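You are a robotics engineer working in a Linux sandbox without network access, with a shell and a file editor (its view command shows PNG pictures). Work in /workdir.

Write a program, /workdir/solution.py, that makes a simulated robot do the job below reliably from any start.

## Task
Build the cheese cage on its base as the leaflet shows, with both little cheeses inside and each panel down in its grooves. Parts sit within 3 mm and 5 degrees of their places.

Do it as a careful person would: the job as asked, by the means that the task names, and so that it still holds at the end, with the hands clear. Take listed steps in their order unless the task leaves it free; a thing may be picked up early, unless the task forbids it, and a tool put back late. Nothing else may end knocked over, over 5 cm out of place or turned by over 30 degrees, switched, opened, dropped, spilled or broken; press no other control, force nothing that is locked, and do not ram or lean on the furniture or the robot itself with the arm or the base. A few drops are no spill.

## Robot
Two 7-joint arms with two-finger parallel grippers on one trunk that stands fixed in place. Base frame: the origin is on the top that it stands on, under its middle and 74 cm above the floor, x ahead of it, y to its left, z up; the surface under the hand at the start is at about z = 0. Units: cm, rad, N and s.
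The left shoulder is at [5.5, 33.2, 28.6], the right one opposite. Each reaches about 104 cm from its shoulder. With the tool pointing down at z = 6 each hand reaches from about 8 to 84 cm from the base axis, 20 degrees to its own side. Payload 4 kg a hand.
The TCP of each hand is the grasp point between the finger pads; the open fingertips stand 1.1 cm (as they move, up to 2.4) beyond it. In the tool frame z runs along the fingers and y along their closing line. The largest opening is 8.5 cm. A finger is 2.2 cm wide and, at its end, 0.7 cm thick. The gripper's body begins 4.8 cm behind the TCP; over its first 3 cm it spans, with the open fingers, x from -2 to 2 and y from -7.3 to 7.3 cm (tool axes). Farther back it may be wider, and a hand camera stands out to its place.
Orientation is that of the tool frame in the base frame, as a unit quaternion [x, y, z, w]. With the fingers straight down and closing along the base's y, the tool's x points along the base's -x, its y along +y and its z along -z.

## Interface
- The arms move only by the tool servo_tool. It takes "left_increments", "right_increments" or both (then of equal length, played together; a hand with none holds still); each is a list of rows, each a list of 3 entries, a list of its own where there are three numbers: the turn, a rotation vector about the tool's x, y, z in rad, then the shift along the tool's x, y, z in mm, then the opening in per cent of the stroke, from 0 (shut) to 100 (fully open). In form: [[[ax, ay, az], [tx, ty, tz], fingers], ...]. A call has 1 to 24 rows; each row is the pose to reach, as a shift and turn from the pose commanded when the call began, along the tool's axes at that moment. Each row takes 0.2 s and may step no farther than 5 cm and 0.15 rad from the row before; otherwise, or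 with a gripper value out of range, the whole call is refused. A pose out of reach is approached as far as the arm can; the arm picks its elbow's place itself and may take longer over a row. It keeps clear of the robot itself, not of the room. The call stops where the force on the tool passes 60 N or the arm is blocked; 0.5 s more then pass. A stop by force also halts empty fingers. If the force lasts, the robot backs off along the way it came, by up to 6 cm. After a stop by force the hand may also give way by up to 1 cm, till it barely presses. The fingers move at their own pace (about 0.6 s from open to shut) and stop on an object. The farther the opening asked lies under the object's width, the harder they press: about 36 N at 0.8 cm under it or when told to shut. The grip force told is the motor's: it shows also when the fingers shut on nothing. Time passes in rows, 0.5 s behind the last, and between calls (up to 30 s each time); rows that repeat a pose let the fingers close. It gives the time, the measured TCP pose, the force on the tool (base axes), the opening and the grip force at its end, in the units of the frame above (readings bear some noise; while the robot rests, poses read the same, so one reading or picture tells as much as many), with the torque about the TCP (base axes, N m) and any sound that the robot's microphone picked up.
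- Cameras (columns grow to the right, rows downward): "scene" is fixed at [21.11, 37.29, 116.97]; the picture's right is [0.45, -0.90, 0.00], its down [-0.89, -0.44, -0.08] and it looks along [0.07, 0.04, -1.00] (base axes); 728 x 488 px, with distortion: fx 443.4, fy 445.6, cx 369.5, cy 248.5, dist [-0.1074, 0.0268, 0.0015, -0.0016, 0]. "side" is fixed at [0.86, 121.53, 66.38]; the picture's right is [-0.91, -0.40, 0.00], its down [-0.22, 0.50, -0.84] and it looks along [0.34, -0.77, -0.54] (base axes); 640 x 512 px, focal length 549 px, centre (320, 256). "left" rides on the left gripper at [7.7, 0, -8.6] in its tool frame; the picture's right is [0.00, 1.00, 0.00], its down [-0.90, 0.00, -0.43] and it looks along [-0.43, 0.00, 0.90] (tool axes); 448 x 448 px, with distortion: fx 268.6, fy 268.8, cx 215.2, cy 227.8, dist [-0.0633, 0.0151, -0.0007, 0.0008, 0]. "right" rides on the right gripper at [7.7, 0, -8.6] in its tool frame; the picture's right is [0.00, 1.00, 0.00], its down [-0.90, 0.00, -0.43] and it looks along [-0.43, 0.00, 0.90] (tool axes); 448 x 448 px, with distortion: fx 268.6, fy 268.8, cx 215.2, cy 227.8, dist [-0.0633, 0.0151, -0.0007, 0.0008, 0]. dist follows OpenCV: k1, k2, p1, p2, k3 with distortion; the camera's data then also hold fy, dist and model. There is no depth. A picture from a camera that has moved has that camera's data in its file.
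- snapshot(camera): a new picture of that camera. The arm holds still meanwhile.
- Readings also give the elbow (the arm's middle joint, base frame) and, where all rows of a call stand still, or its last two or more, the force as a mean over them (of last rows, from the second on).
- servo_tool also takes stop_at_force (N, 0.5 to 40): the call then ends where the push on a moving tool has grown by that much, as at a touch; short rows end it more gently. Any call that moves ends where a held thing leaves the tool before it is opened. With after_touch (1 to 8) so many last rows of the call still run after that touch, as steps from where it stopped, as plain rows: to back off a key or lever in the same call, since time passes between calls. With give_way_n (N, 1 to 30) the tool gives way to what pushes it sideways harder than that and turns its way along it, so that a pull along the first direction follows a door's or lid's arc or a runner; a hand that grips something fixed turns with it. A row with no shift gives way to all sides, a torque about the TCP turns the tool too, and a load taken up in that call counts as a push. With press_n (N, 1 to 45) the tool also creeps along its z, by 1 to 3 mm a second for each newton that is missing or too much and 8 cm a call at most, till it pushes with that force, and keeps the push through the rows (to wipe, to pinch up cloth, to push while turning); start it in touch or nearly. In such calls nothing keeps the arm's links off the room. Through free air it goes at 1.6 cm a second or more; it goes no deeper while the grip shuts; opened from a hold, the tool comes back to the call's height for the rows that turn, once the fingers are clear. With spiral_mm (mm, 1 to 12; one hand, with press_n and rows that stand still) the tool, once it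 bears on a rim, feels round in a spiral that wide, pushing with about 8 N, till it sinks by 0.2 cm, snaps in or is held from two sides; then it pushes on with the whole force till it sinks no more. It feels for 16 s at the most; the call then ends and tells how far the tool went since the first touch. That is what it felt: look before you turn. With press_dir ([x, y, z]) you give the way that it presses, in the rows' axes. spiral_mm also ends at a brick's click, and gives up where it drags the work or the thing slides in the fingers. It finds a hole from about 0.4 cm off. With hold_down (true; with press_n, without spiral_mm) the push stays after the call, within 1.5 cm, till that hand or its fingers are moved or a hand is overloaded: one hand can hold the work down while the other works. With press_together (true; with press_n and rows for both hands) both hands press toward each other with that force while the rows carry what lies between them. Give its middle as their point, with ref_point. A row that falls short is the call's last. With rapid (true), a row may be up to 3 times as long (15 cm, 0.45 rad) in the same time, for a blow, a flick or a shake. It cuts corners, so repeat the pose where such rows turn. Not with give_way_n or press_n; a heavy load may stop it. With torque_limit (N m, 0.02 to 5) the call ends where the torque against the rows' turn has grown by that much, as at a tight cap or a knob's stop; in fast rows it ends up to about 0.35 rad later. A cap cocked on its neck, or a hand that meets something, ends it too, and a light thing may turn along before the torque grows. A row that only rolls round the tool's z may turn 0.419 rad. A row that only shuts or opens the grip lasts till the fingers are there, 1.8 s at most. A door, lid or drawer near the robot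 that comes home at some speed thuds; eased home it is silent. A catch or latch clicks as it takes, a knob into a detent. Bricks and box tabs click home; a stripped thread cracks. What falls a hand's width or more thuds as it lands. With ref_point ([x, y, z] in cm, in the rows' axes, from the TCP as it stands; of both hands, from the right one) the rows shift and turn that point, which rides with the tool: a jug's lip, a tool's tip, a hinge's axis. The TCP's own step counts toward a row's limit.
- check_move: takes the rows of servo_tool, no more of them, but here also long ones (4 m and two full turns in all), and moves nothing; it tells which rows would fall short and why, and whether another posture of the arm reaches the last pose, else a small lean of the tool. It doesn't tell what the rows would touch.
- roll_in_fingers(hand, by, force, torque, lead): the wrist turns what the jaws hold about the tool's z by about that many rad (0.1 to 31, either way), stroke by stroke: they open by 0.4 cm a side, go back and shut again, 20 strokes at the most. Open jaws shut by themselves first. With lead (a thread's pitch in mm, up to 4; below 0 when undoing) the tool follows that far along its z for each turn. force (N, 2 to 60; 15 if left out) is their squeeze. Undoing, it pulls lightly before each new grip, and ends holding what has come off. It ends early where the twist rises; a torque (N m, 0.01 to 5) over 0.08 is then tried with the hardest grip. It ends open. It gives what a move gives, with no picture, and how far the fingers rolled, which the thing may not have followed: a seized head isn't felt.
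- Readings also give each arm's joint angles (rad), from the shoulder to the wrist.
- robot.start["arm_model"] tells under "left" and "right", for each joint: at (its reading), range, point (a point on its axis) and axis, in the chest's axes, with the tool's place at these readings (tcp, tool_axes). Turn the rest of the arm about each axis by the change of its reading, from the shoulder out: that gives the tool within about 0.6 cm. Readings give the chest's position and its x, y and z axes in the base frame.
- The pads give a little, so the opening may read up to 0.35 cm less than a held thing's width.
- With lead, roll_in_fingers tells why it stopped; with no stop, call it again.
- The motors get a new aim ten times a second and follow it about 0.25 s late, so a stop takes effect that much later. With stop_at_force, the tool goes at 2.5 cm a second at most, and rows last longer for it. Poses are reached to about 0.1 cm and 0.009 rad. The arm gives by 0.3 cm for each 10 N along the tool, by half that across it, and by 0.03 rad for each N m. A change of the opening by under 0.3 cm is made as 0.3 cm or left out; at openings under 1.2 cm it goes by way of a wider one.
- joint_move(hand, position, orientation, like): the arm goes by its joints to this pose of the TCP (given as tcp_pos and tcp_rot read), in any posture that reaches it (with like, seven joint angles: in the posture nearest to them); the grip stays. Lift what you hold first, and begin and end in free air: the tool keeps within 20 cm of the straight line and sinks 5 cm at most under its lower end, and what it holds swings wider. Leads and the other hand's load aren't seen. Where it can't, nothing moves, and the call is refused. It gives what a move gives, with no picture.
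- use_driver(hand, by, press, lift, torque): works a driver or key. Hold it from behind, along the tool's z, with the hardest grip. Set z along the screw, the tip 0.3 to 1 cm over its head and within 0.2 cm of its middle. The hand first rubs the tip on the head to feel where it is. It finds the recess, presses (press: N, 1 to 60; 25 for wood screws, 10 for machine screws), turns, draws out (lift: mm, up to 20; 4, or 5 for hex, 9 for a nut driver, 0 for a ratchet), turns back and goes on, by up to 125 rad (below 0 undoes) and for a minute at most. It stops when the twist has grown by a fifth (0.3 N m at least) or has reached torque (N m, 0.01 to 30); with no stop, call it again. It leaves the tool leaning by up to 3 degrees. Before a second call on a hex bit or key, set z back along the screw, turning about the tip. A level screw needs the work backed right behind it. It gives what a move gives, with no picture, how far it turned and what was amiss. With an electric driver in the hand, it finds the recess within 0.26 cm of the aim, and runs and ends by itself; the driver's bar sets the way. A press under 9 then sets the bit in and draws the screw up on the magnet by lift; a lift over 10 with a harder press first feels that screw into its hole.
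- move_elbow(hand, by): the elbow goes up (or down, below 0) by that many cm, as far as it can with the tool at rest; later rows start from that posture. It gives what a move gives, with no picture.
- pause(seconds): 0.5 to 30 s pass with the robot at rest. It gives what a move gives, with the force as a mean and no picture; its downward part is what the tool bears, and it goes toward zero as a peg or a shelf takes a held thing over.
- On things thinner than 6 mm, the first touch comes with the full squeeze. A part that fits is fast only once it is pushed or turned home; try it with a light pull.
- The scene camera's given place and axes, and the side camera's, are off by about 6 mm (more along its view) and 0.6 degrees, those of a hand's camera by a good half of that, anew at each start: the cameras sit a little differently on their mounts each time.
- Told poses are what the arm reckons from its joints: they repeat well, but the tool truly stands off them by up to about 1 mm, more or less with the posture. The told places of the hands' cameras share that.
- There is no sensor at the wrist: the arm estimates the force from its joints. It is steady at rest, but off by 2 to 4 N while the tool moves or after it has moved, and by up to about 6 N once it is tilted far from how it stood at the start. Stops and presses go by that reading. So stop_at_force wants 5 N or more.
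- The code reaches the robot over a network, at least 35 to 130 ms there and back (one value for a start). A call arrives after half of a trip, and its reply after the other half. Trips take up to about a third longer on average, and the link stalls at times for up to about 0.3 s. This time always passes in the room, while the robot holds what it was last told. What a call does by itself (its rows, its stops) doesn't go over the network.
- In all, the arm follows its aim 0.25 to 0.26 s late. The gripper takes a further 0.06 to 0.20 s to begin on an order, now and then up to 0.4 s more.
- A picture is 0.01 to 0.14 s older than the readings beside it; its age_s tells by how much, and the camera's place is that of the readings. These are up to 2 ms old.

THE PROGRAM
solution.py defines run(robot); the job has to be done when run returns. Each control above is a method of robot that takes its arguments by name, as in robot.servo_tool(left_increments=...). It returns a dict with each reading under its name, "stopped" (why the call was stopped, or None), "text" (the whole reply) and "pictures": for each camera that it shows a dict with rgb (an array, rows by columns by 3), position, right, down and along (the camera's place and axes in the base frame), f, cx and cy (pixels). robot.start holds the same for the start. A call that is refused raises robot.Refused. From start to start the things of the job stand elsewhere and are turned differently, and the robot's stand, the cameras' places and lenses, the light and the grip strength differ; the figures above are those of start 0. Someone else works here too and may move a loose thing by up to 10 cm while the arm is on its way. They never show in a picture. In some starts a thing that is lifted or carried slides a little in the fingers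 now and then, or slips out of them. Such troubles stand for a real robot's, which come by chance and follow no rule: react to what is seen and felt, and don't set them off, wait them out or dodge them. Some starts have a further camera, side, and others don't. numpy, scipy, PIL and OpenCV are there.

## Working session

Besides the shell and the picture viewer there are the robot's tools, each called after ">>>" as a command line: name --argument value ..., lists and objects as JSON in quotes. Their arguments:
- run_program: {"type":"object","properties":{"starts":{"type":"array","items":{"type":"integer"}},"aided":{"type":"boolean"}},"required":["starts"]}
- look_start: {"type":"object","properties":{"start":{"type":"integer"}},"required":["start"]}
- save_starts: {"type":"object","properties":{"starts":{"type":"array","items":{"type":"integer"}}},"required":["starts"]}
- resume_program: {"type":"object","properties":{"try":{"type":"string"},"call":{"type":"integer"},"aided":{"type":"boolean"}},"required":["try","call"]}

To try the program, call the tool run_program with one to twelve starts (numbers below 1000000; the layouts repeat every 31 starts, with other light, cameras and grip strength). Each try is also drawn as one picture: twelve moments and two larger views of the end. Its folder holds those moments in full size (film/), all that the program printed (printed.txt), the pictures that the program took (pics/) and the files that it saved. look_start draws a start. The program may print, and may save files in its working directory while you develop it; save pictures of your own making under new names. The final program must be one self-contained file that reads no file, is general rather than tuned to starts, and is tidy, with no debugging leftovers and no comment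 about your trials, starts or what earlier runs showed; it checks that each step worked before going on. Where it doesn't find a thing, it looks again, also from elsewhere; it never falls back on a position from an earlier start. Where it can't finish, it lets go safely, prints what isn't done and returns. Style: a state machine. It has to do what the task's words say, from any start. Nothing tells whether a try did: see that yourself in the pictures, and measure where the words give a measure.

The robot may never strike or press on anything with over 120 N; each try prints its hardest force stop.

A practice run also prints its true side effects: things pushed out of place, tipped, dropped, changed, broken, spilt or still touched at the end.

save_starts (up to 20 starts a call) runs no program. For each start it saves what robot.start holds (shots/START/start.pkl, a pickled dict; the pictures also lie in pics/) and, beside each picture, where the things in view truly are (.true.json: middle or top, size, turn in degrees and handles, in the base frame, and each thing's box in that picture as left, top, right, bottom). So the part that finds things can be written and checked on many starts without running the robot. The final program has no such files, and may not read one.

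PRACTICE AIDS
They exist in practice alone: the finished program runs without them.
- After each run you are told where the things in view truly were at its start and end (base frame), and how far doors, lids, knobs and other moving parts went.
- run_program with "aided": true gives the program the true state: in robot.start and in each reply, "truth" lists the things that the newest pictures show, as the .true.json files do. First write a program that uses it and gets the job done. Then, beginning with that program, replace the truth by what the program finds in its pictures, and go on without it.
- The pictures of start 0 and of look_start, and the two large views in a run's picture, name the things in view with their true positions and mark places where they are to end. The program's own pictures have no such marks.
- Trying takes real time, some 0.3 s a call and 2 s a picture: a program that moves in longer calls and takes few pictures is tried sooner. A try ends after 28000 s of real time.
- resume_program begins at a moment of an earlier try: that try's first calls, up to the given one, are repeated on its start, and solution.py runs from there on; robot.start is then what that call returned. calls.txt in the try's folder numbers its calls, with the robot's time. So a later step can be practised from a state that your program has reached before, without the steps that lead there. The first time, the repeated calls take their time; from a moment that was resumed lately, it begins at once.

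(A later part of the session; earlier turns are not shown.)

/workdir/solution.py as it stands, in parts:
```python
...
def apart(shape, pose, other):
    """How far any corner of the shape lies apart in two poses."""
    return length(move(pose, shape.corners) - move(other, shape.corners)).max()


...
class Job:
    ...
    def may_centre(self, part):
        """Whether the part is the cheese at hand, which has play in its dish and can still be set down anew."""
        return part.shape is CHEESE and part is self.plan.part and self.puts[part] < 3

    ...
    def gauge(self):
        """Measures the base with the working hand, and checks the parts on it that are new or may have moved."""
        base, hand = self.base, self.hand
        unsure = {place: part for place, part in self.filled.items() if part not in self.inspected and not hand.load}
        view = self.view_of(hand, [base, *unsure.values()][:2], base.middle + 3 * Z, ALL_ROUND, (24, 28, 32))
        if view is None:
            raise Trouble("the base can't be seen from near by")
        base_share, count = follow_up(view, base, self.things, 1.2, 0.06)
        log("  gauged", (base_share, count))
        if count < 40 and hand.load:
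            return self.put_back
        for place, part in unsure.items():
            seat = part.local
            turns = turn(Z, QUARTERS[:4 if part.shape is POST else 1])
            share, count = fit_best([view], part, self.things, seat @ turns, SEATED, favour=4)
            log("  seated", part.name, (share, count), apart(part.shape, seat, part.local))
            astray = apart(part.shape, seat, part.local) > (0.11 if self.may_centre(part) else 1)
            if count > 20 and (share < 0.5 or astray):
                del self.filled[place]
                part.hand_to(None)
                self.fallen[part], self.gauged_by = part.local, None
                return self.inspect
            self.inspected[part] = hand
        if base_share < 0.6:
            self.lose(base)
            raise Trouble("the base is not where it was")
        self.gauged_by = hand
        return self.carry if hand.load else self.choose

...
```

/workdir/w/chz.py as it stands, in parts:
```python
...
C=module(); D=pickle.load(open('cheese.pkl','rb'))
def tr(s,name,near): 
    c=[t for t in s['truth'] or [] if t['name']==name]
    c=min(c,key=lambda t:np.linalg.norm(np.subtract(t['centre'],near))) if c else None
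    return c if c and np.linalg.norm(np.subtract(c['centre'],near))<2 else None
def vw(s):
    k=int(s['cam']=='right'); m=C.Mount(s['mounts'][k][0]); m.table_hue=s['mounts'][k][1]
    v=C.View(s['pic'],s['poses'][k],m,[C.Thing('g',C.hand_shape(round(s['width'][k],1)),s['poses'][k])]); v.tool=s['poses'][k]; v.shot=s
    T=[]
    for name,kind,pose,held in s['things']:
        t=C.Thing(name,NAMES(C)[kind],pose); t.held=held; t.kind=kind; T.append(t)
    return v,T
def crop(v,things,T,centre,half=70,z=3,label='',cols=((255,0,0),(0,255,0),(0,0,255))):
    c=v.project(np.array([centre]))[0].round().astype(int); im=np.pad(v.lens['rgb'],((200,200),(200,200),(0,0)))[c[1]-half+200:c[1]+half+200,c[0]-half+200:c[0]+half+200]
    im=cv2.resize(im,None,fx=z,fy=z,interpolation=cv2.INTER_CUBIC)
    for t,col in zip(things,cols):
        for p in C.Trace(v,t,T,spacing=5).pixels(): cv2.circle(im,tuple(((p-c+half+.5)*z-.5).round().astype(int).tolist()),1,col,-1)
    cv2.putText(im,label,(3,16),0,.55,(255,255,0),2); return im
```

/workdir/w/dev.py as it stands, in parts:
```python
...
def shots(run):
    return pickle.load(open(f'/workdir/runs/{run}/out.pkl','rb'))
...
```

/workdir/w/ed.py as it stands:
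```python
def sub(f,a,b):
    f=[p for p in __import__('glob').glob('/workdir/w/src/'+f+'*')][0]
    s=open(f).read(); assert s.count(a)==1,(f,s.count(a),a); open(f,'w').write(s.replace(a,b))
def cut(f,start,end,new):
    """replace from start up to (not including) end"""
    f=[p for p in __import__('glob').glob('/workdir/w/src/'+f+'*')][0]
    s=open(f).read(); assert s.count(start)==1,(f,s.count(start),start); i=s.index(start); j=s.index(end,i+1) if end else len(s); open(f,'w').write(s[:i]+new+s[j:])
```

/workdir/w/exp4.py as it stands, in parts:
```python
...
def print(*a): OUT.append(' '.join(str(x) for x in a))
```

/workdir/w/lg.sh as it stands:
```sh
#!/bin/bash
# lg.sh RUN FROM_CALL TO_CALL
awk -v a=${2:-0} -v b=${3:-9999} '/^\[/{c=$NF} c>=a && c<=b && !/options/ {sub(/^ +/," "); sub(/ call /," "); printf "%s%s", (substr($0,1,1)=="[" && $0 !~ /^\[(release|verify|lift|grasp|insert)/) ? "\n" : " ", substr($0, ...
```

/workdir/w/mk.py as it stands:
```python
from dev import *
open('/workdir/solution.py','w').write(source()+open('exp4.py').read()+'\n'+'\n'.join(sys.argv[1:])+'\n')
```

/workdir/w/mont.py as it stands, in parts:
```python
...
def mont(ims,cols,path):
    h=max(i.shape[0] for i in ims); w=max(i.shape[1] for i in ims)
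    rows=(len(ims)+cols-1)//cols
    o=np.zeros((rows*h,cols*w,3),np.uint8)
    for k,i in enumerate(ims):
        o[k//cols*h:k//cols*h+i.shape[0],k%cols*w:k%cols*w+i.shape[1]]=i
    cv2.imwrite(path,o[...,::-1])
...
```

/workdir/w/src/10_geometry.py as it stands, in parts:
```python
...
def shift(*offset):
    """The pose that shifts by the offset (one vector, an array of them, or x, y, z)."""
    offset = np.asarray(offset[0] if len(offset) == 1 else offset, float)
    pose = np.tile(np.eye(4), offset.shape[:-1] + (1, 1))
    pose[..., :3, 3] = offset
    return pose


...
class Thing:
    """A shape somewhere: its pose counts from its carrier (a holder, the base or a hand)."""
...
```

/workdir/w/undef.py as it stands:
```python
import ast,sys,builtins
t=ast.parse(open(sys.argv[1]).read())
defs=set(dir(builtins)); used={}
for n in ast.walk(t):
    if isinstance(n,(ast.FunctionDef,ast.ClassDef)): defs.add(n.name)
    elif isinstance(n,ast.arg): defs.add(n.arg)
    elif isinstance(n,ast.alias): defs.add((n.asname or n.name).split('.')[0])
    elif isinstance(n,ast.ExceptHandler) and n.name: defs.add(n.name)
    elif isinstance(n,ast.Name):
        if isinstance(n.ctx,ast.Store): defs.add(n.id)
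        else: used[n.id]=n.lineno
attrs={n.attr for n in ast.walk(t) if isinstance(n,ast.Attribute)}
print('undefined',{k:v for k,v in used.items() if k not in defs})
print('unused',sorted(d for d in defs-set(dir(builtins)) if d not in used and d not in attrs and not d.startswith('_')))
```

>>> run_program --starts '[264,268,261,248,255,252,273,258]' --aided true

```text
start 264: the program ran to its end; ended at 313 s after 179 calls; force stops 0; side effects: none; picture: runs/039_start264/film.png
truly, at the start (base frame, cm): cheese cage base middle [41.6, 46.2, 1.6], turned 94.0 degrees; grooved post middle [15.1, 70.6, 6.6], turned -78.0 degrees; grooved post middle [16.4, 64.7, 6.6], turned -78.0 degrees; grooved post middle [17.6, 58.8, 6.6], turned -78.0 degrees; grooved post middle [18.8, 53.0, 6.6], turned -78.0 degrees; draining block middle [31.0, 76.3, 0.9], turned 135.0 degrees; little cheese middle [17.8, 35.4, 1.1], turned 107.0 degrees; little cheese middle [16.6, 17.5, 1.1], turned -130.0 degrees; long gauze panel middle [38.2, 14.4, 5.6], turned 8.0 degrees; long gauze panel middle [37.5, 18.7, 5.6], turned 8.0 degrees; short gauze panel middle [36.9, 23.1, 5.6], turned 8.0 degrees; short gauze panel middle [36.3, 27.4, 5.6], turned 8.0 degrees; cage roof middle [51.6, 75.9, 2.7], turned 97.0 degrees; panel holder middle [37.2, 20.9, 1.1], turned 8.0 degrees; small beech board middle [24.0, 1.0, 0.4], turned -90.0 degrees; oak stave middle [31.3, -19.3, 5.2], turned -90.0 degrees
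truly, at the end (base frame, cm): cheese cage base middle [41.6, 46.2, 1.6], turned 94.0 degrees; grooved post middle [15.1, 70.6, 6.6], turned -78.0 degrees; grooved post middle [16.4, 64.7, 6.6], turned -78.0 degrees; grooved post middle [17.6, 58.8, 6.6], turned -78.0 degrees; grooved post middle [18.8, 53.0, 6.6], turned -78.0 degrees; draining block middle [41.6, 46.2, 3.5], turned 94.0 degrees; little cheese middle [41.6, 49.0, 4.9], turned -168.0 degrees; little cheese middle [41.9, 43.2, 4.9], turned -137.0 degrees; long gauze panel middle [38.2, 14.4, 5.6], turned 8.0 degrees; long gauze panel middle [37.5, 18.7, 5.6], turned 8.0 degrees; short gauze panel middle [36.9, 23.1, 5.6], turned 8.0 degrees; short gauze panel middle [36.3, 27.4, 5.6], turned 8.0 degrees; cage roof middle [51.6, 75.9, 2.7], turned 97.0 degrees
placed 3 misses 0 cpu 41 | ?? call 46 draining block [25.7, 71.1, 0.9] 135.0 0 err [-5.27 -5.28  0.01] | The cheese cage is built.

start 268: the program ran to its end; ended at 267 s after 136 calls; force stops 0; side effects: none; picture: runs/039_start268/film.png
truly, at the start (base frame, cm): cheese cage base middle [44.2, 3.1, 1.6], turned -107.0 degrees; grooved post middle [18.4, -23.5, 6.6], turned 17.0 degrees; grooved post middle [24.1, -21.8, 6.6], turned 17.0 degrees; grooved post middle [29.9, -20.0, 6.6], turned 17.0 degrees; grooved post middle [35.6, -18.3, 6.6], turned 17.0 degrees; draining block middle [14.2, -6.5, 0.9], turned -32.0 degrees; little cheese middle [44.7, -27.2, 1.1], turned 67.0 degrees; little cheese middle [86.1, -1.0, 1.1], turned -136.0 degrees; long gauze panel middle [72.9, -17.0, 5.6], turned 89.0 degrees; long gauze panel middle [68.5, -17.0, 5.6], turned 89.0 degrees; short gauze panel middle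 [64.1, -16.9, 5.6], turned 89.0 degrees; short gauze panel middle [59.7, -16.9, 5.6], turned 89.0 degrees; cage roof middle [20.8, 10.4, 2.7], turned -5.0 degrees; leaflet middle [52.0, 31.7, 13.3], turned 1.0 degrees; post holder middle [27.0, -20.9, 1.2], turned 17.0 degrees; panel holder middle [66.3, -17.0, 1.1], turned 89.0 degrees
truly, at the end (base frame, cm): cheese cage base middle [44.2, 3.0, 1.6], turned -107.0 degrees; grooved post middle [18.4, -23.5, 6.6], turned 17.0 degrees; grooved post middle [24.1, -21.8, 6.6], turned 17.0 degrees; grooved post middle [29.9, -20.0, 6.6], turned 17.0 degrees; grooved post middle [35.6, -18.3, 6.6], turned 17.0 degrees; draining block middle [44.2, 3.0, 3.5], turned 73.0 degrees; little cheese middle [45.1, 5.7, 4.9], turned 65.0 degrees; little cheese middle [43.4, 0.3, 4.9], turned 147.0 degrees; long gauze panel middle [72.9, -17.0, 5.6], turned 89.0 degrees; long gauze panel middle [68.5, -17.0, 5.6], turned 89.0 degrees; short gauze panel middle [64.1, -16.9, 5.6], turned 89.0 degrees; short gauze panel middle [59.7, -16.9, 5.6], turned 89.0 degrees; cage roof middle [20.8, 10.4, 2.7], turned -5.0 degrees; leaflet middle [15.0, 58.1, 13.3], turned 180.0 degrees
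placed 3 misses 0 cpu 34 | The cheese cage is built.

start 261: the program ran to its end; ended at 271 s after 142 calls; force stops 0; side effects: none; picture: runs/039_start261/film.png
truly, at the start (base frame, cm): cheese cage base middle [36.2, 41.3, 1.6], turned -97.0 degrees; grooved post middle [14.6, 75.9, 6.6], turned -71.0 degrees; grooved post middle [16.5, 70.2, 6.6], turned -71.0 degrees; grooved post middle [18.5, 64.5, 6.6], turned -71.0 degrees; grooved post middle [20.5, 58.8, 6.6], turned -71.0 degrees; draining block middle [17.2, 42.7, 0.9], turned -47.0 degrees; little cheese middle [39.8, 3.6, 1.1], turned -76.0 degrees; little cheese middle [39.9, 21.3, 1.1], turned 21.0 degrees; long gauze panel middle [25.1, 12.5, 5.6], turned 5.0 degrees; long gauze panel middle [24.7, 16.9, 5.6], turned 5.0 degrees; short gauze panel middle [24.3, 21.3, 5.6], turned 5.0 degrees; short gauze panel middle [23.9, 25.7, 5.6], turned 5.0 degrees; cage roof middle [48.4, 72.4, 2.7], turned -35.0 degrees; leaflet middle [60.9, 30.6, 13.3], turned -103.0 degrees; small beech board middle [24.0, 1.0, 0.4], turned -90.0 degrees; oak stave middle [31.3, -19.3, 5.2], turned -90.0 degrees
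truly, at the end (base frame, cm): cheese cage base middle [36.2, 41.3, 1.6], turned -97.0 degrees; grooved post middle [14.6, 75.9, 6.6], turned -71.0 degrees; grooved post middle [16.5, 70.2, 6.6], turned -71.0 degrees; grooved post middle [18.5, 64.5, 6.6], turned -71.0 degrees; grooved post middle [20.5, 58.8, 6.6], turned -71.0 degrees; draining block middle [36.2, 41.3, 3.5], turned -98.0 degrees; little cheese middle [36.6, 44.2, 4.9], turned -84.0 degrees; little cheese middle [35.8, 38.5, 4.9], turned 44.0 degrees; long gauze panel middle [25.1, 12.5, 5.6], turned 5.0 degrees; long gauze panel middle [24.7, 16.9, 5.6], turned 5.0 degrees; short gauze panel middle [24.3, 21.3, 5.6], turned 5.0 degrees; short gauze panel middle [23.9, 25.7, 5.6], turned 5.0 degrees; cage roof middle [48.4, 72.4, 2.7], turned -35.0 degrees
placed 3 misses 0 cpu 31 | The cheese cage is built.

start 248: the program ran to its end; ended at 258 s after 135 calls; force stops 0; side effects: none; picture: runs/039_start248/film.png
truly, at the start (base frame, cm): cheese cage base middle [27.1, 42.6, 1.6], turned -176.0 degrees; grooved post middle [18.4, 73.5, 6.6], turned -84.0 degrees; grooved post middle [19.1, 67.6, 6.6], turned -84.0 degrees; grooved post middle [19.7, 61.6, 6.6], turned -84.0 degrees; grooved post middle [20.3, 55.6, 6.6], turned -84.0 degrees; draining block middle [33.0, 74.7, 0.9], turned 108.0 degrees; little cheese middle [44.1, 19.7, 1.1], turned 76.0 degrees; little cheese middle [16.6, 2.1, 1.5], turned -36.0 degrees; long gauze panel middle [25.1, 13.0, 5.6], turned -15.0 degrees; long gauze panel middle [26.3, 17.3, 5.6], turned -15.0 degrees; short gauze panel middle [27.4, 21.5, 5.6], turned -15.0 degrees; short gauze panel middle [28.6, 25.7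, 5.6], turned -15.0 degrees; cage roof middle [53.9, 68.3, 2.7], turned -104.0 degrees; panel holder middle [26.9, 19.4, 1.1], turned -15.0 degrees; oak stave middle [31.3, -19.3, 5.2], turned -90.0 degrees; oak stave middle [26.5, -19.3, 5.2], turned -90.0 degrees
truly, at the end (base frame, cm): cheese cage base middle [27.1, 42.6, 1.6], turned -176.0 degrees; grooved post middle [18.4, 73.5, 6.6], turned -84.0 degrees; grooved post middle [19.1, 67.6, 6.6], turned -84.0 degrees; grooved post middle [19.7, 61.6, 6.6], turned -84.0 degrees; grooved post middle [20.3, 55.6, 6.6], turned -84.0 degrees; draining block middle [27.1, 42.6, 3.5], turned 4.0 degrees; little cheese middle [30.0, 42.9, 4.9], turned 156.0 degrees; little cheese middle [24.3, 42.4, 4.9], turned -15.0 degrees; long gauze panel middle [25.1, 13.0, 5.6], turned -15.0 degrees; long gauze panel middle [26.3, 17.3, 5.6], turned -15.0 degrees; short gauze panel middle [27.4, 21.5, 5.6], turned -15.0 degrees; short gauze panel middle [28.6, 25.7, 5.6], turned -15.0 degrees; cage roof middle [53.9, 68.3, 2.7], turned -104.0 degrees
placed 3 misses 0 cpu 37 | The cheese cage is built.

start 255: the program ran to its end; ended at 282 s after 141 calls; force stops 0; side effects: none; picture: runs/039_start255/film.png
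truly, at the start (base frame, cm): cheese cage base middle [41.5, 4.0, 1.6], turned -23.0 degrees; grooved post middle [16.0, -13.6, 6.6], turned 3.0 degrees; grooved post middle [22.0, -13.3, 6.6], turned 3.0 degrees; grooved post middle [28.0, -13.0, 6.6], turned 3.0 degrees; grooved post middle [34.0, -12.7, 6.6], turned 3.0 degrees; draining block middle [14.6, -2.0, 0.9], turned -161.0 degrees; little cheese middle [70.4, -25.7, 1.1], turned 69.0 degrees; little cheese middle [92.4, -0.2, 1.6], turned 52.0 degrees; long gauze panel middle [73.6, -4.1, 5.6], turned 88.0 degrees; long gauze panel middle [69.2, -3.9, 5.6], turned 88.0 degrees; short gauze panel middle [64.8, -3.8, 5.6], turned 88.0 degrees; short gauze panel middle [60.4, -3.6, 5.6], turned 88.0 degrees; cage roof middle [15.6, 15.9, 2.7], turned 24.0 degrees; leaflet middle [58.0, 27.3, 13.3], turned 1.0 degrees; panel holder middle [67.0, -3.9, 1.1], turned 88.0 degrees; post holder middle [25.0, -13.1, 1.2], turned 3.0 degrees
truly, at the end (base frame, cm): cheese cage base middle [41.5, 4.0, 1.6], turned -23.0 degrees; grooved post middle [16.0, -13.6, 6.6], turned 3.0 degrees; grooved post middle [22.0, -13.3, 6.6], turned 3.0 degrees; grooved post middle [28.0, -13.0, 6.6], turned 3.0 degrees; grooved post middle [34.0, -12.7, 6.6], turned 3.0 degrees; draining block middle [41.5, 4.0, 3.5], turned 157.0 degrees; little cheese middle [44.1, 3.0, 4.9], turned 121.0 degrees; little cheese middle [38.8, 5.1, 4.9], turned 88.0 degrees; long gauze panel middle [73.6, -4.1, 5.6], turned 88.0 degrees; long gauze panel middle [69.2, -3.9, 5.6], turned 88.0 degrees; short gauze panel middle [64.8, -3.8, 5.6], turned 88.0 degrees; short gauze panel middle [60.4, -3.6, 5.6], turned 88.0 degrees; cage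 roof middle [15.6, 15.9, 2.7], turned 24.0 degrees; leaflet middle [15.0, 58.1, 13.3], turned 180.0 degrees
placed 3 misses 0 cpu 34 | The cheese cage is built.

start 252: the program ran to its end; ended at 343 s after 189 calls; force stops 0; side effects: none; picture: runs/039_start252/film.png
truly, at the start (base frame, cm): cheese cage base middle [43.4, -2.9, 1.6], turned 109.0 degrees; grooved post middle [11.2, -14.1, 6.6], turned -27.0 degrees; grooved post middle [16.5, -16.8, 6.6], turned -27.0 degrees; grooved post middle [21.9, -19.6, 6.6], turned -27.0 degrees; grooved post middle [27.2, -22.4, 6.6], turned -27.0 degrees; draining block middle [16.3, -4.9, 0.9], turned -4.0 degrees; little cheese middle [83.0, -14.1, 1.5], turned -171.0 degrees; little cheese middle [83.3, 4.7, 1.1], turned 0.0 degrees; long gauze panel middle [72.6, -5.2, 5.6], turned 91.0 degrees; long gauze panel middle [68.2, -5.3, 5.6], turned 91.0 degrees; short gauze panel middle [63.8, -5.4, 5.6], turned 91.0 degrees; short gauze panel middle [59.4, -5.5, 5.6], turned 91.0 degrees; cage roof middle [15.1, 14.8, 2.7], turned 9.0 degrees; leaflet middle [58.4, 24.1, 13.3], turned 8.0 degrees; panel holder middle [66.0, -5.4, 1.1], turned 91.0 degrees; post holder middle [19.2, -18.2, 1.2], turned -27.0 degrees
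truly, at the end (base frame, cm): cheese cage base middle [43.4, -2.9, 1.6], turned 109.0 degrees; grooved post middle [11.2, -14.1, 6.6], turned -27.0 degrees; grooved post middle [16.5, -16.8, 6.6], turned -27.0 degrees; grooved post middle [21.9, -19.6, 6.6], turned -27.0 degrees; grooved post middle [27.2, -22.4, 6.6], turned -27.0 degrees; draining block middle [43.5, -2.9, 3.5], turned -71.0 degrees; little cheese middle [42.8, -0.1, 4.9], turned -92.0 degrees; little cheese middle [44.3, -5.6, 4.9], turned -54.0 degrees; long gauze panel middle [72.6, -5.2, 5.6], turned 91.0 degrees; long gauze panel middle [68.2, -5.3, 5.6], turned 91.0 degrees; short gauze panel middle [63.8, -5.4, 5.6], turned 91.0 degrees; short gauze panel middle [59.4, -5.5, 5.6], turned 91.0 degrees; cage roof middle [15.1, 14.8, 2.7], turned 9.0 degrees; leaflet middle [15.0, 58.1, 13.3], turned 180.0 degrees
placed 3 misses 0 cpu 38 | The cheese cage is built.

start 273: the program ran to its end; ended at 384 s after 200 calls; force stops 0; side effects: none; picture: runs/039_start273/film.png
truly, at the start (base frame, cm): cheese cage base middle [43.5, -10.5, 1.6], turned -79.0 degrees; grooved post middle [11.2, -15.9, 6.6], turned 10.0 degrees; grooved post middle [17.1, -14.9, 6.6], turned 10.0 degrees; grooved post middle [23.0, -13.9, 6.6], turned 10.0 degrees; grooved post middle [28.9, -12.9, 6.6], turned 10.0 degrees; draining block middle [17.1, -4.1, 0.9], turned 1.0 degrees; little cheese middle [63.3, 3.6, 1.1], turned -151.0 degrees; little cheese middle [93.4, -17.5, 1.5], turned 172.0 degrees; long gauze panel middle [71.7, -19.0, 5.6], turned 72.0 degrees; long gauze panel middle [67.5, -17.6, 5.6], turned 72.0 degrees; short gauze panel middle [63.3, -16.3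, 5.6], turned 72.0 degrees; short gauze panel middle [59.1, -15.0, 5.6], turned 72.0 degrees; cage roof middle [19.8, 15.2, 2.7], turned 29.0 degrees; leaflet middle [56.8, 29.1, 13.3], turned 10.0 degrees; panel holder middle [65.4, -17.0, 1.1], turned 72.0 degrees; post holder middle [20.0, -14.4, 1.2], turned 10.0 degrees
truly, at the end (base frame, cm): cheese cage base middle [43.5, -10.5, 1.6], turned -79.0 degrees; grooved post middle [11.2, -15.9, 6.6], turned 10.0 degrees; grooved post middle [17.1, -14.9, 6.6], turned 10.0 degrees; grooved post middle [23.0, -13.9, 6.6], turned 10.0 degrees; grooved post middle [28.9, -12.9, 6.6], turned 10.0 degrees; draining block middle [43.5, -10.4, 3.5], turned -79.0 degrees; little cheese middle [44.0, -13.3, 4.9], turned 176.0 degrees; little cheese middle [42.9, -7.7, 4.9], turned 151.0 degrees; long gauze panel middle [71.7, -19.0, 5.6], turned 72.0 degrees; long gauze panel middle [67.5, -17.6, 5.6], turned 72.0 degrees; short gauze panel middle [63.3, -16.3, 5.6], turned 72.0 degrees; short gauze panel middle [59.1, -15.0, 5.6], turned 72.0 degrees; cage roof middle [19.8, 15.2, 2.7], turned 29.0 degrees; leaflet middle [15.0, 58.1, 13.3], turned 180.0 degrees
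placed 3 misses 0 cpu 45 | !! call 127 joint_move stopped (right hand): the held thing left the tool; the commanded pose | carry: the right arm stopped (right hand): the held thing left the tool; the commanded pose is now t | DROPPED cheese | ?? call 136 little cheese [55.9, 6.0, 1.1] 155.0 0 err [11.83 19.23 -3.8 ] | The cheese cage is built.

start 258: the program ran to its end; ended at 398 s after 211 calls; force stops 0; side effects: none; picture: runs/039_start258/film.png
truly, at the start (base frame, cm): cheese cage base middle [44.0, -5.1, 1.6], turned -5.0 degrees; grooved post middle [11.1, -16.9, 6.6], turned -1.0 degrees; grooved post middle [17.1, -17.0, 6.6], turned -1.0 degrees; grooved post middle [23.1, -17.1, 6.6], turned -1.0 degrees; grooved post middle [29.1, -17.1, 6.6], turned -1.0 degrees; draining block middle [17.0, -5.0, 0.9], turned 10.0 degrees; little cheese middle [91.4, -18.9, 1.6], turned -8.0 degrees; little cheese middle [61.8, -29.9, 1.1], turned 16.0 degrees; long gauze panel middle [72.6, 2.1, 5.6], turned 97.0 degrees; long gauze panel middle [68.2, 1.6, 5.6], turned 97.0 degrees; short gauze panel middle [63.8, 1.0, 5.6], turned 97.0 degrees; short gauze panel middle [59.4, 0.5, 5.6], turned 97.0 degrees; cage roof middle [17.2, 14.3, 2.7], turned 7.0 degrees; leaflet middle [58.3, 28.8, 13.3], turned 11.0 degrees; panel holder middle [66.0, 1.3, 1.1], turned 97.0 degrees; post holder middle [20.1, -17.0, 1.2], turned -1.0 degrees
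truly, at the end (base frame, cm): cheese cage base middle [44.0, -5.1, 1.6], turned -5.0 degrees; grooved post middle [11.1, -16.9, 6.6], turned -1.0 degrees; grooved post middle [17.1, -17.0, 6.6], turned -1.0 degrees; grooved post middle [23.1, -17.1, 6.6], turned -1.0 degrees; grooved post middle [29.1, -17.1, 6.6], turned -1.0 degrees; draining block middle [44.1, -5.1, 3.5], turned -5.0 degrees; little cheese middle [41.1, -4.9, 4.9], turned -110.0 degrees; little cheese middle [47.0, -5.4, 4.9], turned -10.0 degrees; long gauze panel middle [72.6, 2.1, 5.6], turned 97.0 degrees; long gauze panel middle [68.2, 1.6, 5.6], turned 97.0 degrees; short gauze panel middle [63.8, 1.0, 5.6], turned 97.0 degrees; short gauze panel middle [59.4, 0.5, 5.6], turned 97.0 degrees; cage roof middle [17.2, 14.3, 2.7], turned 7.0 degrees; leaflet middle [15.0, 58.1, 13.3], turned 180.0 degrees
placed 3 misses 1 cpu 46 | The cheese cage is built.
```

```bash
cd /workdir/w; python3 audit.py 039; for s in 252 264 248 258; do echo == $s; grep -v options /workdir/runs/039_start$s/log.txt | grep -A6 -E "^\[(insert|inspect)\] cheese" | grep -E "down|seated cheese|off \[|lies|inspect" | tr -s ' ' | tr '\n' ';'; echo; done
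```

```text
039_start248 block 1: 0.00 0 0 | cheese 2: 0.12 0 0 |
039_start252 block 1: 0.10 0 0 | cheese 2: 0.34 0 0 |
039_start255 block 1: 0.00 0 0 | cheese 2: 0.12 0 0 |
039_start258 block 1: 0.10 0 0 | cheese 2: 0.17 0 0 |
039_start261 block 1: 0.00 1 0 | cheese 2: 0.09 0 0 |
039_start264 block 1: 0.00 0 0 | cheese 2: 0.20 0 0 |
039_start268 block 1: 0.00 0 0 | cheese 2: 0.07 0 0 |
039_start273 block 1: 0.10 0 0 | cheese 2: 0.06 0 0 |
== 252
[inspect] cheese call 71; lies [ 83.02 -14.05 1.58] -58 t14; down [0.03 0.03 0.13] [-1.5 0.4 0.8] True 4.48;[inspect] cheese call 111; lies [83.35 4.68 1. ] 120 t1; down [0.06 0.01 0.02] [0.3 0.9 2.1] True 4.44;[inspect] cheese call 144; lies [44.6 -5.56 4.89] 0 t1; off [ 0.26 0.11 -0.01 -0. -0.01 0.2 ] [ 0.28 0.06 -0.01]; off [ 0.28 0.04 -0.01 -0.01 -0.01 -0.06] [ 0.28 0.06 -0.01]; down [ 0.06 -0.01 0.01] [-1.5 0. 1.1] True 4.40;
== 264
[inspect] cheese call 75; lies [16.65 17.52 1.07] -120 t1; down [-0.01 -0.03 -0.02] [-1.8 1. 1.3] True 4.52;[inspect] cheese call 108; lies [41.97 43.56 4.91] -120 t1; off [-0.24 -0.05 0.01 0.01 -0.01 0.19] [0.12 0.21 0.01]; off [-0.24 0.01 0.01 0.01 -0.01 -0.07] [0.12 0.21 0.01]; down [ 0.04 -0.08 0.01] [-0.3 -0.4 -0.6] True 4.52;[inspect] cheese call 144; lies [17.79 35.43 1.06] -0 t0; down [-0. 0.06 0.01] [-2.8 -0.7 2.3] True 4.47;[inspect] cheese call 170; lies [41.56 49.01 4.85] 180 t0; off [-0.15 -0.01 -0.05 0.01 -0. 0.19] [ 0.15 -0.02 -0.05];
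== 248
[inspect] cheese call 62; lies [44.14 19.69 1.08] -0 t1; down [-0.04 -0.02 0.02] [0.5 0.8 2.6] True 4.52;[inspect] cheese call 88; lies [30.02 42.92 4.86] -60 t1; off [-0.1 0.14 -0.04 0.01 -0.01 0.19] [ 0.1 0.14 -0.04];[inspect] cheese call 96; lies [16.54 2.09 1.48] 178 t13; down [-0.01 -0.08 -0.09] [0.5 0. 2.8] True 4.48;[inspect] cheese call 127; lies [24.35 42.36 4.85] -180 t0; off [-0.14 -0.02 -0.05 0. 0.01 0.19] [ 0.14 -0.01 -0.05];
== 258
[inspect] cheese call 68; lies [ 61.93 -30.05 0.96] -179 t9; down [0.06 0.01 0.58] [ 1.8 -0.6 0.2] True 4.52; down [-0. -0.03 0.51] [ 1.4 -1.3 1.6] True 4.52;[inspect] cheese call 104; lies [47.11 -5.13 4.93] 0 t0; off [ 0.18 0.17 0.03 -0.01 -0. 0.09] [0.2 0.15 0.03]; off [ 0.22 0.11 0.03 -0.01 0. -0.17] [0.2 0.15 0.03]; down [0.01 0. 0.04] [-1.1 0.5 2.6] True 4.52;[inspect] cheese call 139; lies [ 91.45 -18.85 1.55] 59 t16; down [-0.01 0.05 0.01] [-3.4 -0.6 3.7] True 4.44;[inspect] cheese call 171; lies [41.4 -4.57 4.91] -180 t1; off [-0.16 -0.23 0.01 0.01 0.01 0.09] [0.18 0.21 0.01]; off [-0.21 -0.18 0.01 0.01 0.01 -0.17] [0.18 0.21 0.01]; down [ 0.04 -0.03 0.05] [-0.9 1. -0.4] True 4.47;[inspect] cheese call 202; lies [41.07 -4.79 4.9 ] -0 t1; off [-0.16 -0.03 0. 0.01 -0.01 0.09] [-0.16 -0.01 0. ];
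```

```bash
cd /workdir/w; grep -h "seated cheese" /workdir/runs/039*/log.txt | awk '{printf "%s %s %s; ", $3,$4,$5}'; echo; ./lg.sh 039_start252 70 112; cat > t62.py <<'E'
import chz
from chz import *
d=shots('039_start252'); s=[s for s in d['shots'] if s['state']=='gauge' and s['n']>95][0]
v,T=vw(s); base=next(t for t in T if t.shape is C.BASE); me=min([t for t in T if t.kind=='little cheese'],key=lambda t:np.linalg.norm(t.middle-base.middle)); blk=next(t for t in T if t.shape is C.BLOCK)
th=tr(s,'little cheese',me.middle); print(th, me.middle, base.middle, tr(s,'cheese cage base',base.middle))
true=C.Thing('t',C.CHEESE,C.shift(np.subtract(th['centre'],me.middle))@me.pose)
mont([crop(v,[],T,me.middle,half=60,z=6),crop(v,[me,true,blk],[t for t in T if t is not me],me.middle,half=60,z=6)],2,'a.png')
E
python3 t62.py
```

```text
(0.70 61) 0.16; (0.86 77) 0.11; (0.54 80) 0.02; (0.79 78) 0.21; (0.84 59) 0.07; (0.60 81) 0.07; (0.80 76) 0.01; (0.73 65) 0.17; (0.82 61) 0.10; (0.64 76) 0.21; (0.71 50) 0.17; (0.84 75) 0.04; (0.97 34) 0.07; (0.81 62) 0.22; (0.71 75) 0.05; (0.91 62) 0.15; (0.64 75) 0.06; (0.86 65) 0.01; (0.80 77) 0.02; (0.77 59) 0.02; (0.90 50) 0.02; 

[choose] draining block 71  plan right cheese [ 83.05 -14.09   1.05] -0 t0 cost 0.99 lean 0.45  
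[inspect] cheese 71  viewpoint 1.33  viewpoint 2.63  lies [ 83.02 -14.05   1.58] -58 t14
[choose] cheese 78  plan right cheese [ 83.02 -14.05   1.58] -58 t14 cost 0.25 lean 0.30  
[approach] cheese 78  sight (0.71 83)  at [ 83.   -14.07   1.57] -58 t14 off 0.03 [grasp] cheese 81  sight (0.93 116)  at [ 83.04 -14.07   1.58] -58 t14 off 0.05  shut 4.48 [-3.9  0.1 -1.1] None [lift] cheese 90  lifted 4.48 [-3.8 -0.4 -2.1] None  held 4.48 [ 0.04 -0.03  0.02 -0.  ] slid 0.13
[carry] cheese 93
[align] cheese 95  held 4.48 [ 0.03 -0.    0.02 -0.  ] slid 0.05  base (0.95 423) [-0.03  0.    0.  ]
[engage] cheese 97 [insert] cheese 98  down [0.03 0.03 0.13] [-1.5  0.4  0.8] True 4.48 [release] cheese 99
[gauge] cheese 102  viewpoint 0.03  gauged (0.91 555)  best (0.54 80)  seated cheese (0.54 80) 0.02
[choose] cheese 104  plan left cheese [83.58  4.49  1.05] -0 t0 cost 1.82 lean 0.45  
[gauge] cheese 107  viewpoint 0.45  gauged (0.93 438)
[choose] cheese 111  plan left cheese [83.58  4.49  1.05] -0 t0 cost 1.12 lean 0.45  
[inspect] cheese 111  viewpoint 1.55  viewpoint 3.44  lies [83.35  4.68  1.  ] 120 t1
{'name': 'little cheese', 'centre': [42.7, -0.1, 4.9], 'size': [4.8, 4.8, 2.1], 'yaw': -92.0, 'tilt': 0, 'foot_top_z': [3.8, 5.9]} [42.51 -0.23  4.9 ] [43.42 -2.93  1.29] {'name': 'cheese cage base', 'centre': [43.4, -2.9, 1.6], 'size': [20.0, 16.0, 3.1], 'yaw': 109.0, 'tilt': 0, 'foot_top_z': [0.0, 3.1]}
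```

View /workdir/w/a.png

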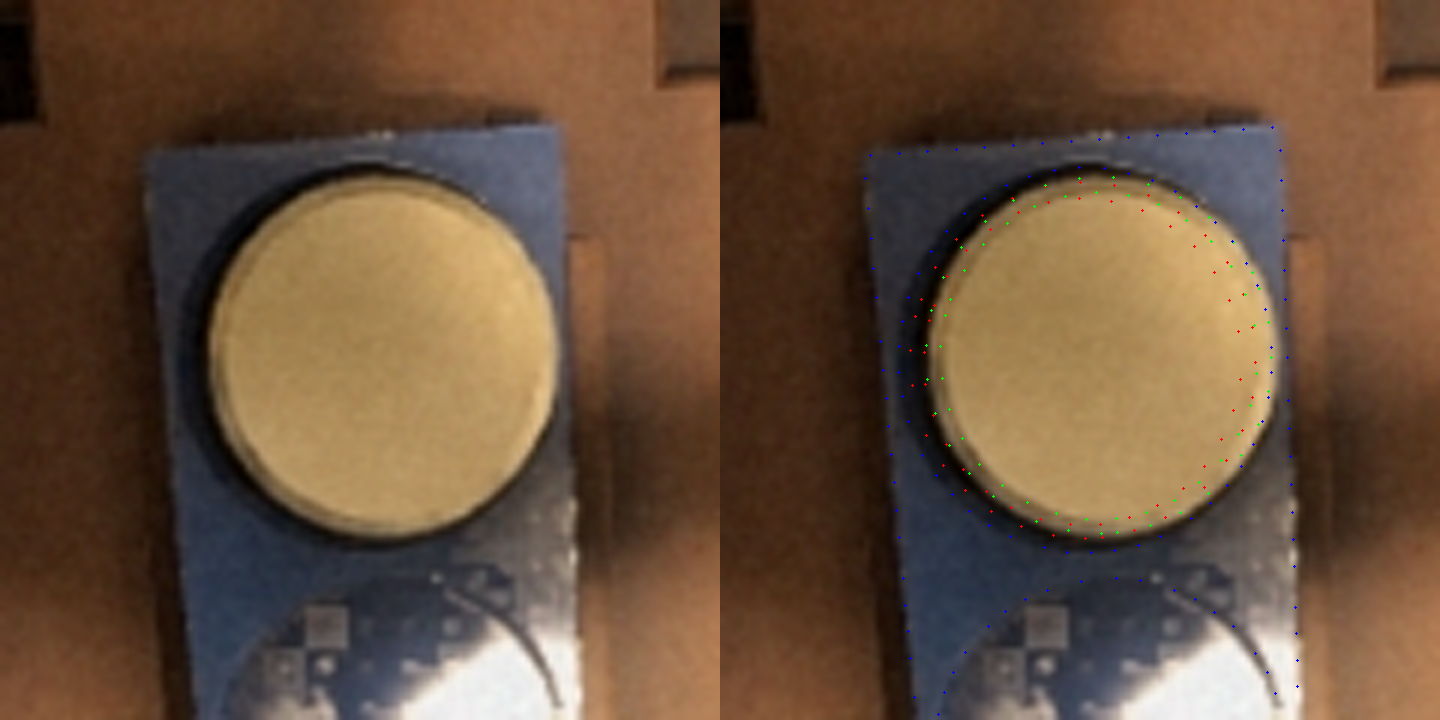

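```bash
cd /workdir/w; cat > e.py <<'E'
from ed import *
sub('70','''            astray = apart(part.shape, seat, part.local) > (0.11 if self.may_centre(part) else 1)
            if count > 20 and (share < 0.5 or astray):''','''            sure, near = (0.72, 0.11) if self.may_centre(part) else (0.5, 1)
            if count > 20 and (share < sure or apart(part.shape, seat, part.local) > near):''')
E
python3 e.py; python3 mk.py 'HOOK="""
def goal(self,height,g=Job.goal,a=1.3*start):
    p=g(self,height)
    return shift(0.27*math.cos(a),0.27*math.sin(a),0)@p if self.plan.kind.shape is CHEESE and not self.puts[self.plan.part] else p
Job.goal=goal
del KINDS[2:]
"""'; python3 undef.py ../solution.py
```

```text
undefined {'RESUME': 2326}
unused ['persistent_id', 'persistent_load', 'sys']
```

>>> run_program --starts '[283,253,250,270,276,259]' --aided true

```text
start 283: the program ran to its end; ended at 383 s after 198 calls; force stops 0; side effects: none; picture: runs/040_start283/film.png
truly, at the start (base frame, cm): cheese cage base middle [43.4, -2.9, 1.6], turned 109.0 degrees; grooved post middle [11.2, -14.1, 6.6], turned -27.0 degrees; grooved post middle [16.5, -16.8, 6.6], turned -27.0 degrees; grooved post middle [21.9, -19.6, 6.6], turned -27.0 degrees; grooved post middle [27.2, -22.4, 6.6], turned -27.0 degrees; draining block middle [16.3, -4.9, 0.9], turned -4.0 degrees; little cheese middle [83.0, -14.1, 1.5], turned -171.0 degrees; little cheese middle [83.3, 4.7, 1.1], turned 0.0 degrees; long gauze panel middle [72.6, -5.2, 5.6], turned 91.0 degrees; long gauze panel middle [68.2, -5.3, 5.6], turned 91.0 degrees; short gauze panel middle [63.8, -5.4, 5.6], turned 91.0 degrees; short gauze panel middle [59.4, -5.5, 5.6], turned 91.0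 degrees; cage roof middle [15.1, 14.8, 2.7], turned 9.0 degrees; leaflet middle [58.4, 24.1, 13.3], turned 8.0 degrees; post holder middle [19.2, -18.2, 1.2], turned -27.0 degrees; panel holder middle [66.0, -5.4, 1.1], turned 91.0 degrees
truly, at the end (base frame, cm): cheese cage base middle [43.4, -2.9, 1.6], turned 109.0 degrees; grooved post middle [11.2, -14.1, 6.6], turned -27.0 degrees; grooved post middle [16.5, -16.8, 6.6], turned -27.0 degrees; grooved post middle [21.9, -19.6, 6.6], turned -27.0 degrees; grooved post middle [27.2, -22.4, 6.6], turned -27.0 degrees; draining block middle [43.5, -2.9, 3.5], turned -71.0 degrees; little cheese middle [42.5, -0.2, 4.9], turned -87.0 degrees; little cheese middle [44.2, -5.7, 4.9], turned -56.0 degrees; long gauze panel middle [72.6, -5.2, 5.6], turned 91.0 degrees; long gauze panel middle [68.2, -5.3, 5.6], turned 91.0 degrees; short gauze panel middle [63.8, -5.4, 5.6], turned 91.0 degrees; short gauze panel middle [59.4, -5.5, 5.6], turned 91.0 degrees; cage roof middle [15.1, 14.8, 2.7], turned 9.0 degrees; leaflet middle [15.0, 58.1, 13.3], turned 180.0 degrees
placed 3 misses 0 cpu 42 | The cheese cage is built.

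start 253: the program ran to its end; ended at 385 s after 209 calls; force stops 0; side effects: none; picture: runs/040_start253/film.png
truly, at the start (base frame, cm): cheese cage base middle [34.9, 1.2, 1.6], turned -180.0 degrees; grooved post middle [16.2, -13.6, 6.6], turned -30.0 degrees; grooved post middle [21.4, -16.6, 6.6], turned -30.0 degrees; grooved post middle [26.6, -19.6, 6.6], turned -30.0 degrees; grooved post middle [31.8, -22.6, 6.6], turned -30.0 degrees; draining block middle [44.0, -19.0, 0.9], turned -177.0 degrees; little cheese middle [70.2, -0.4, 1.1], turned 92.0 degrees; little cheese middle [93.2, 0.0, 1.5], turned -60.0 degrees; long gauze panel middle [69.2, -23.5, 5.6], turned 60.0 degrees; long gauze panel middle [65.4, -21.3, 5.6], turned 60.0 degrees; short gauze panel middle [61.5, -19.1, 5.6], turned 60.0 degrees; short gauze panel middle [57.7, -16.9, 5.6], turned 60.0 degrees; cage roof middle [11.2, 17.6, 2.7], turned -4.0 degrees; leaflet middle [54.7, 22.9, 13.3], turned -2.0 degrees; panel holder middle [63.4, -20.2, 1.1], turned 60.0 degrees; post holder middle [24.0, -18.1, 1.2], turned -30.0 degrees
truly, at the end (base frame, cm): cheese cage base middle [34.9, 1.2, 1.6], turned -180.0 degrees; grooved post middle [16.2, -13.6, 6.6], turned -30.0 degrees; grooved post middle [21.4, -16.6, 6.6], turned -30.0 degrees; grooved post middle [26.6, -19.6, 6.6], turned -30.0 degrees; grooved post middle [31.8, -22.6, 6.6], turned -30.0 degrees; draining block middle [34.9, 1.1, 3.5], turned -180.0 degrees; little cheese middle [37.8, 1.2, 4.9], turned 78.0 degrees; little cheese middle [32.0, 1.1, 4.9], turned -117.0 degrees; long gauze panel middle [69.2, -23.5, 5.6], turned 60.0 degrees; long gauze panel middle [65.4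, -21.3, 5.6], turned 60.0 degrees; short gauze panel middle [61.5, -19.1, 5.6], turned 60.0 degrees; short gauze panel middle [57.7, -16.9, 5.6], turned 60.0 degrees; cage roof middle [11.2, 17.6, 2.7], turned -4.0 degrees; leaflet middle [15.0, 58.1, 13.3], turned 180.0 degrees
placed 3 misses 0 cpu 43 | The cheese cage is built.

start 250: the program ran to its end; ended at 348 s after 197 calls; force stops 0; side effects: none; picture: runs/040_start250/film.png
truly, at the start (base frame, cm): cheese cage base middle [44.3, -5.0, 1.6], turned -102.0 degrees; grooved post middle [11.2, -12.4, 6.6], turned -19.0 degrees; grooved post middle [16.9, -14.3, 6.6], turned -19.0 degrees; grooved post middle [22.6, -16.2, 6.6], turned -19.0 degrees; grooved post middle [28.3, -18.1, 6.6], turned -19.0 degrees; draining block middle [17.7, -1.7, 0.9], turned 14.0 degrees; little cheese middle [61.5, 8.1, 1.1], turned -14.0 degrees; little cheese middle [76.5, -20.2, 1.1], turned -14.0 degrees; long gauze panel middle [72.9, -5.7, 5.6], turned 95.0 degrees; long gauze panel middle [68.5, -6.1, 5.6], turned 95.0 degrees; short gauze panel middle [64.2, -6.5, 5.6], turned 95.0 degrees; short gauze panel middle [59.8, -6.9, 5.6], turned 95.0 degrees; cage roof middle [15.8, 13.2, 2.7], turned 1.0 degrees; leaflet middle [54.6, 25.6, 13.3], turned -9.0 degrees; panel holder middle [66.3, -6.3, 1.1], turned 95.0 degrees; post holder middle [19.7, -15.2, 1.2], turned -19.0 degrees
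truly, at the end (base frame, cm): cheese cage base middle [44.3, -5.0, 1.6], turned -102.0 degrees; grooved post middle [11.2, -12.4, 6.6], turned -19.0 degrees; grooved post middle [16.9, -14.3, 6.6], turned -19.0 degrees; grooved post middle [22.6, -16.2, 6.6], turned -19.0 degrees; grooved post middle [28.3, -18.1, 6.6], turned -19.0 degrees; draining block middle [44.2, -5.0, 3.5], turned 78.0 degrees; little cheese middle [43.7, -7.8, 4.9], turned -48.0 degrees; little cheese middle [44.8, -2.2, 4.9], turned 36.0 degrees; long gauze panel middle [72.9, -5.7, 5.6], turned 95.0 degrees; long gauze panel middle [68.5, -6.1, 5.6], turned 95.0 degrees; short gauze panel middle [64.2, -6.5, 5.6], turned 95.0 degrees; short gauze panel middle [59.8, -6.9, 5.6], turned 95.0 degrees; cage roof middle [15.8, 13.2, 2.7], turned 1.0 degrees; leaflet middle [15.0, 58.1, 13.3], turned 180.0 degrees
placed 3 misses 0 cpu 43 | The cheese cage is built.

start 270: the program ran to its end; ended at 430 s after 239 calls; force stops 0; side effects: none; picture: runs/040_start270/film.png
truly, at the start (base frame, cm): cheese cage base middle [44.0, -11.7, 1.6], turned -2.0 degrees; grooved post middle [6.4, -13.5, 6.6], turned -6.0 degrees; grooved post middle [12.4, -14.1, 6.6], turned -6.0 degrees; grooved post middle [18.3, -14.8, 6.6], turned -6.0 degrees; grooved post middle [24.3, -15.4, 6.6], turned -6.0 degrees; draining block middle [13.8, -2.7, 0.9], turned 172.0 degrees; little cheese middle [89.3, -21.0, 1.1], turned 50.0 degrees; little cheese middle [70.6, -22.8, 1.1], turned -17.0 degrees; long gauze panel middle [72.8, -3.7, 5.6], turned 100.0 degrees; long gauze panel middle [68.4, -4.5, 5.6], turned 100.0 degrees; short gauze panel middle [64.1, -5.2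, 5.6], turned 100.0 degrees; short gauze panel middle [59.7, -5.9, 5.6], turned 100.0 degrees; cage roof middle [19.9, 17.4, 2.7], turned -9.0 degrees; leaflet middle [57.4, 27.9, 13.3], turned 9.0 degrees; panel holder middle [66.2, -4.8, 1.1], turned 100.0 degrees
truly, at the end (base frame, cm): cheese cage base middle [44.0, -11.7, 1.6], turned -2.0 degrees; grooved post middle [6.4, -13.5, 6.6], turned -6.0 degrees; grooved post middle [12.4, -14.1, 6.6], turned -6.0 degrees; grooved post middle [18.3, -14.8, 6.6], turned -6.0 degrees; grooved post middle [24.3, -15.4, 6.6], turned -6.0 degrees; draining block middle [43.9, -11.7, 3.5], turned 178.0 degrees; little cheese middle [41.1, -11.6, 4.9], turned 166.0 degrees; little cheese middle [46.8, -11.9, 4.9], turned 23.0 degrees; long gauze panel middle [72.8, -3.7, 5.6], turned 100.0 degrees; long gauze panel middle [68.4, -4.5, 5.6], turned 100.0 degrees; short gauze panel middle [64.1, -5.2, 5.6], turned 100.0 degrees; short gauze panel middle [59.7, -5.9, 5.6], turned 100.0 degrees; cage roof middle [19.9, 17.4, 2.7], turned -9.0 degrees; leaflet middle [15.0, 58.1, 13.3], turned 180.0 degrees
placed 3 misses 0 cpu 61 | ?? call 69 little cheese [65.4, -17.2, 1.1] -16.0 0 err [-5.11  5.71  0.05] | The cheese cage is built.

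start 276: the program ran to its end; ended at 372 s after 210 calls; force stops 0; side effects: none; picture: runs/040_start276/film.png
truly, at the start (base frame, cm): cheese cage base middle [20.0, 61.3, 1.6], turned -12.0 degrees; grooved post middle [1.7, 95.5, 6.6], turned -64.0 degrees; grooved post middle [4.4, 90.1, 6.6], turned -64.0 degrees; grooved post middle [7.1, 84.7, 6.6], turned -64.0 degrees; grooved post middle [9.7, 79.3, 6.6], turned -64.0 degrees; draining block middle [21.8, 78.8, 0.9], turned -91.0 degrees; little cheese middle [24.9, 22.0, 1.1], turned 78.0 degrees; little cheese middle [8.4, 10.1, 1.1], turned -96.0 degrees; long gauze panel middle [22.1, 32.0, 5.6], turned 8.0 degrees; long gauze panel middle [21.5, 36.4, 5.6], turned 8.0 degrees; short gauze panel middle [20.9, 40.7, 5.6], turned 8.0 degrees; short gauze panel middle [20.3, 45.1, 5.6], turned 8.0 degrees; cage roof middle [43.8, 84.1, 2.7], turned -105.0 degrees; leaflet middle [54.9, -4.0, 13.3], turned -90.0 degrees; steel hoop middle [33.5, -4.5, 1.0], turned -90.0 degrees; oak stave middle [21.3, 0.7, 5.2], turned -90.0 degrees
truly, at the end (base frame, cm): cheese cage base middle [20.0, 61.3, 1.6], turned -12.0 degrees; grooved post middle [1.7, 95.5, 6.6], turned -64.0 degrees; grooved post middle [4.4, 90.1, 6.6], turned -64.0 degrees; grooved post middle [7.1, 84.7, 6.6], turned -64.0 degrees; grooved post middle [9.7, 79.3, 6.6], turned -64.0 degrees; draining block middle [20.0, 61.4, 3.5], turned 168.0 degrees; little cheese middle [22.7, 60.8, 4.9], turned 68.0 degrees; little cheese middle [17.1, 61.9, 4.9], turned 30.0 degrees; long gauze panel middle [22.1, 32.0, 5.6], turned 8.0 degrees; long gauze panel middle [21.5, 36.4, 5.6], turned 8.0 degrees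; short gauze panel middle [20.9, 40.7, 5.6], turned 8.0 degrees; short gauze panel middle [20.3, 45.1, 5.6], turned 8.0 degrees; cage roof middle [43.8, 84.1, 2.7], turned -105.0 degrees
placed 3 misses 0 cpu 47 | The cheese cage is built.

start 259: the program ran to its end; ended at 403 s after 223 calls; force stops 0; side effects: none; picture: runs/040_start259/film.png
truly, at the start (base frame, cm): cheese cage base middle [43.8, -19.6, 1.6], turned 66.0 degrees; grooved post middle [10.2, -11.9, 6.6], turned 3.0 degrees; grooved post middle [16.2, -11.7, 6.6], turned 3.0 degrees; grooved post middle [22.2, -11.4, 6.6], turned 3.0 degrees; grooved post middle [28.2, -11.1, 6.6], turned 3.0 degrees; draining block middle [40.4, 1.0, 0.9], turned -35.0 degrees; little cheese middle [89.1, -0.9, 1.1], turned -12.0 degrees; little cheese middle [66.1, -14.5, 1.1], turned -9.0 degrees; long gauze panel middle [67.7, 5.0, 5.6], turned 98.0 degrees; long gauze panel middle [63.3, 4.4, 5.6], turned 98.0 degrees; short gauze panel middle [58.9, 3.9, 5.6], turned 98.0 degrees; short gauze panel middle [54.6, 3.3, 5.6], turned 98.0 degrees; cage roof middle [15.9, 15.3, 2.7], turned -77.0 degrees; leaflet middle [49.8, 25.3, 13.3], turned 0.0 degrees; post holder middle [19.2, -11.5, 1.2], turned 3.0 degrees; panel holder middle [61.1, 4.2, 1.1], turned 98.0 degrees
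truly, at the end (base frame, cm): cheese cage base middle [43.8, -19.6, 1.6], turned 66.0 degrees; grooved post middle [10.2, -11.9, 6.6], turned 3.0 degrees; grooved post middle [16.2, -11.7, 6.6], turned 3.0 degrees; grooved post middle [22.2, -11.4, 6.6], turned 3.0 degrees; grooved post middle [28.2, -11.1, 6.6], turned 3.0 degrees; draining block middle [43.7, -19.5, 3.5], turned -114.0 degrees; little cheese middle [42.6, -22.3, 4.9], turned 15.0 degrees; little cheese middle [44.9, -17.0, 4.9], turned 48.0 degrees; long gauze panel middle [67.7, 5.0, 5.6], turned 98.0 degrees; long gauze panel middle [63.3, 4.4, 5.6], turned 98.0 degrees; short gauze panel middle [58.9, 3.9, 5.6], turned 98.0 degrees; short gauze panel middle [54.6, 3.3, 5.6], turned 98.0 degrees; cage roof middle [15.9, 15.3, 2.7], turned -77.0 degrees; leaflet middle [15.0, 58.1, 13.3], turned 180.0 degrees
placed 3 misses 1 cpu 45 | The cheese cage is built.
```

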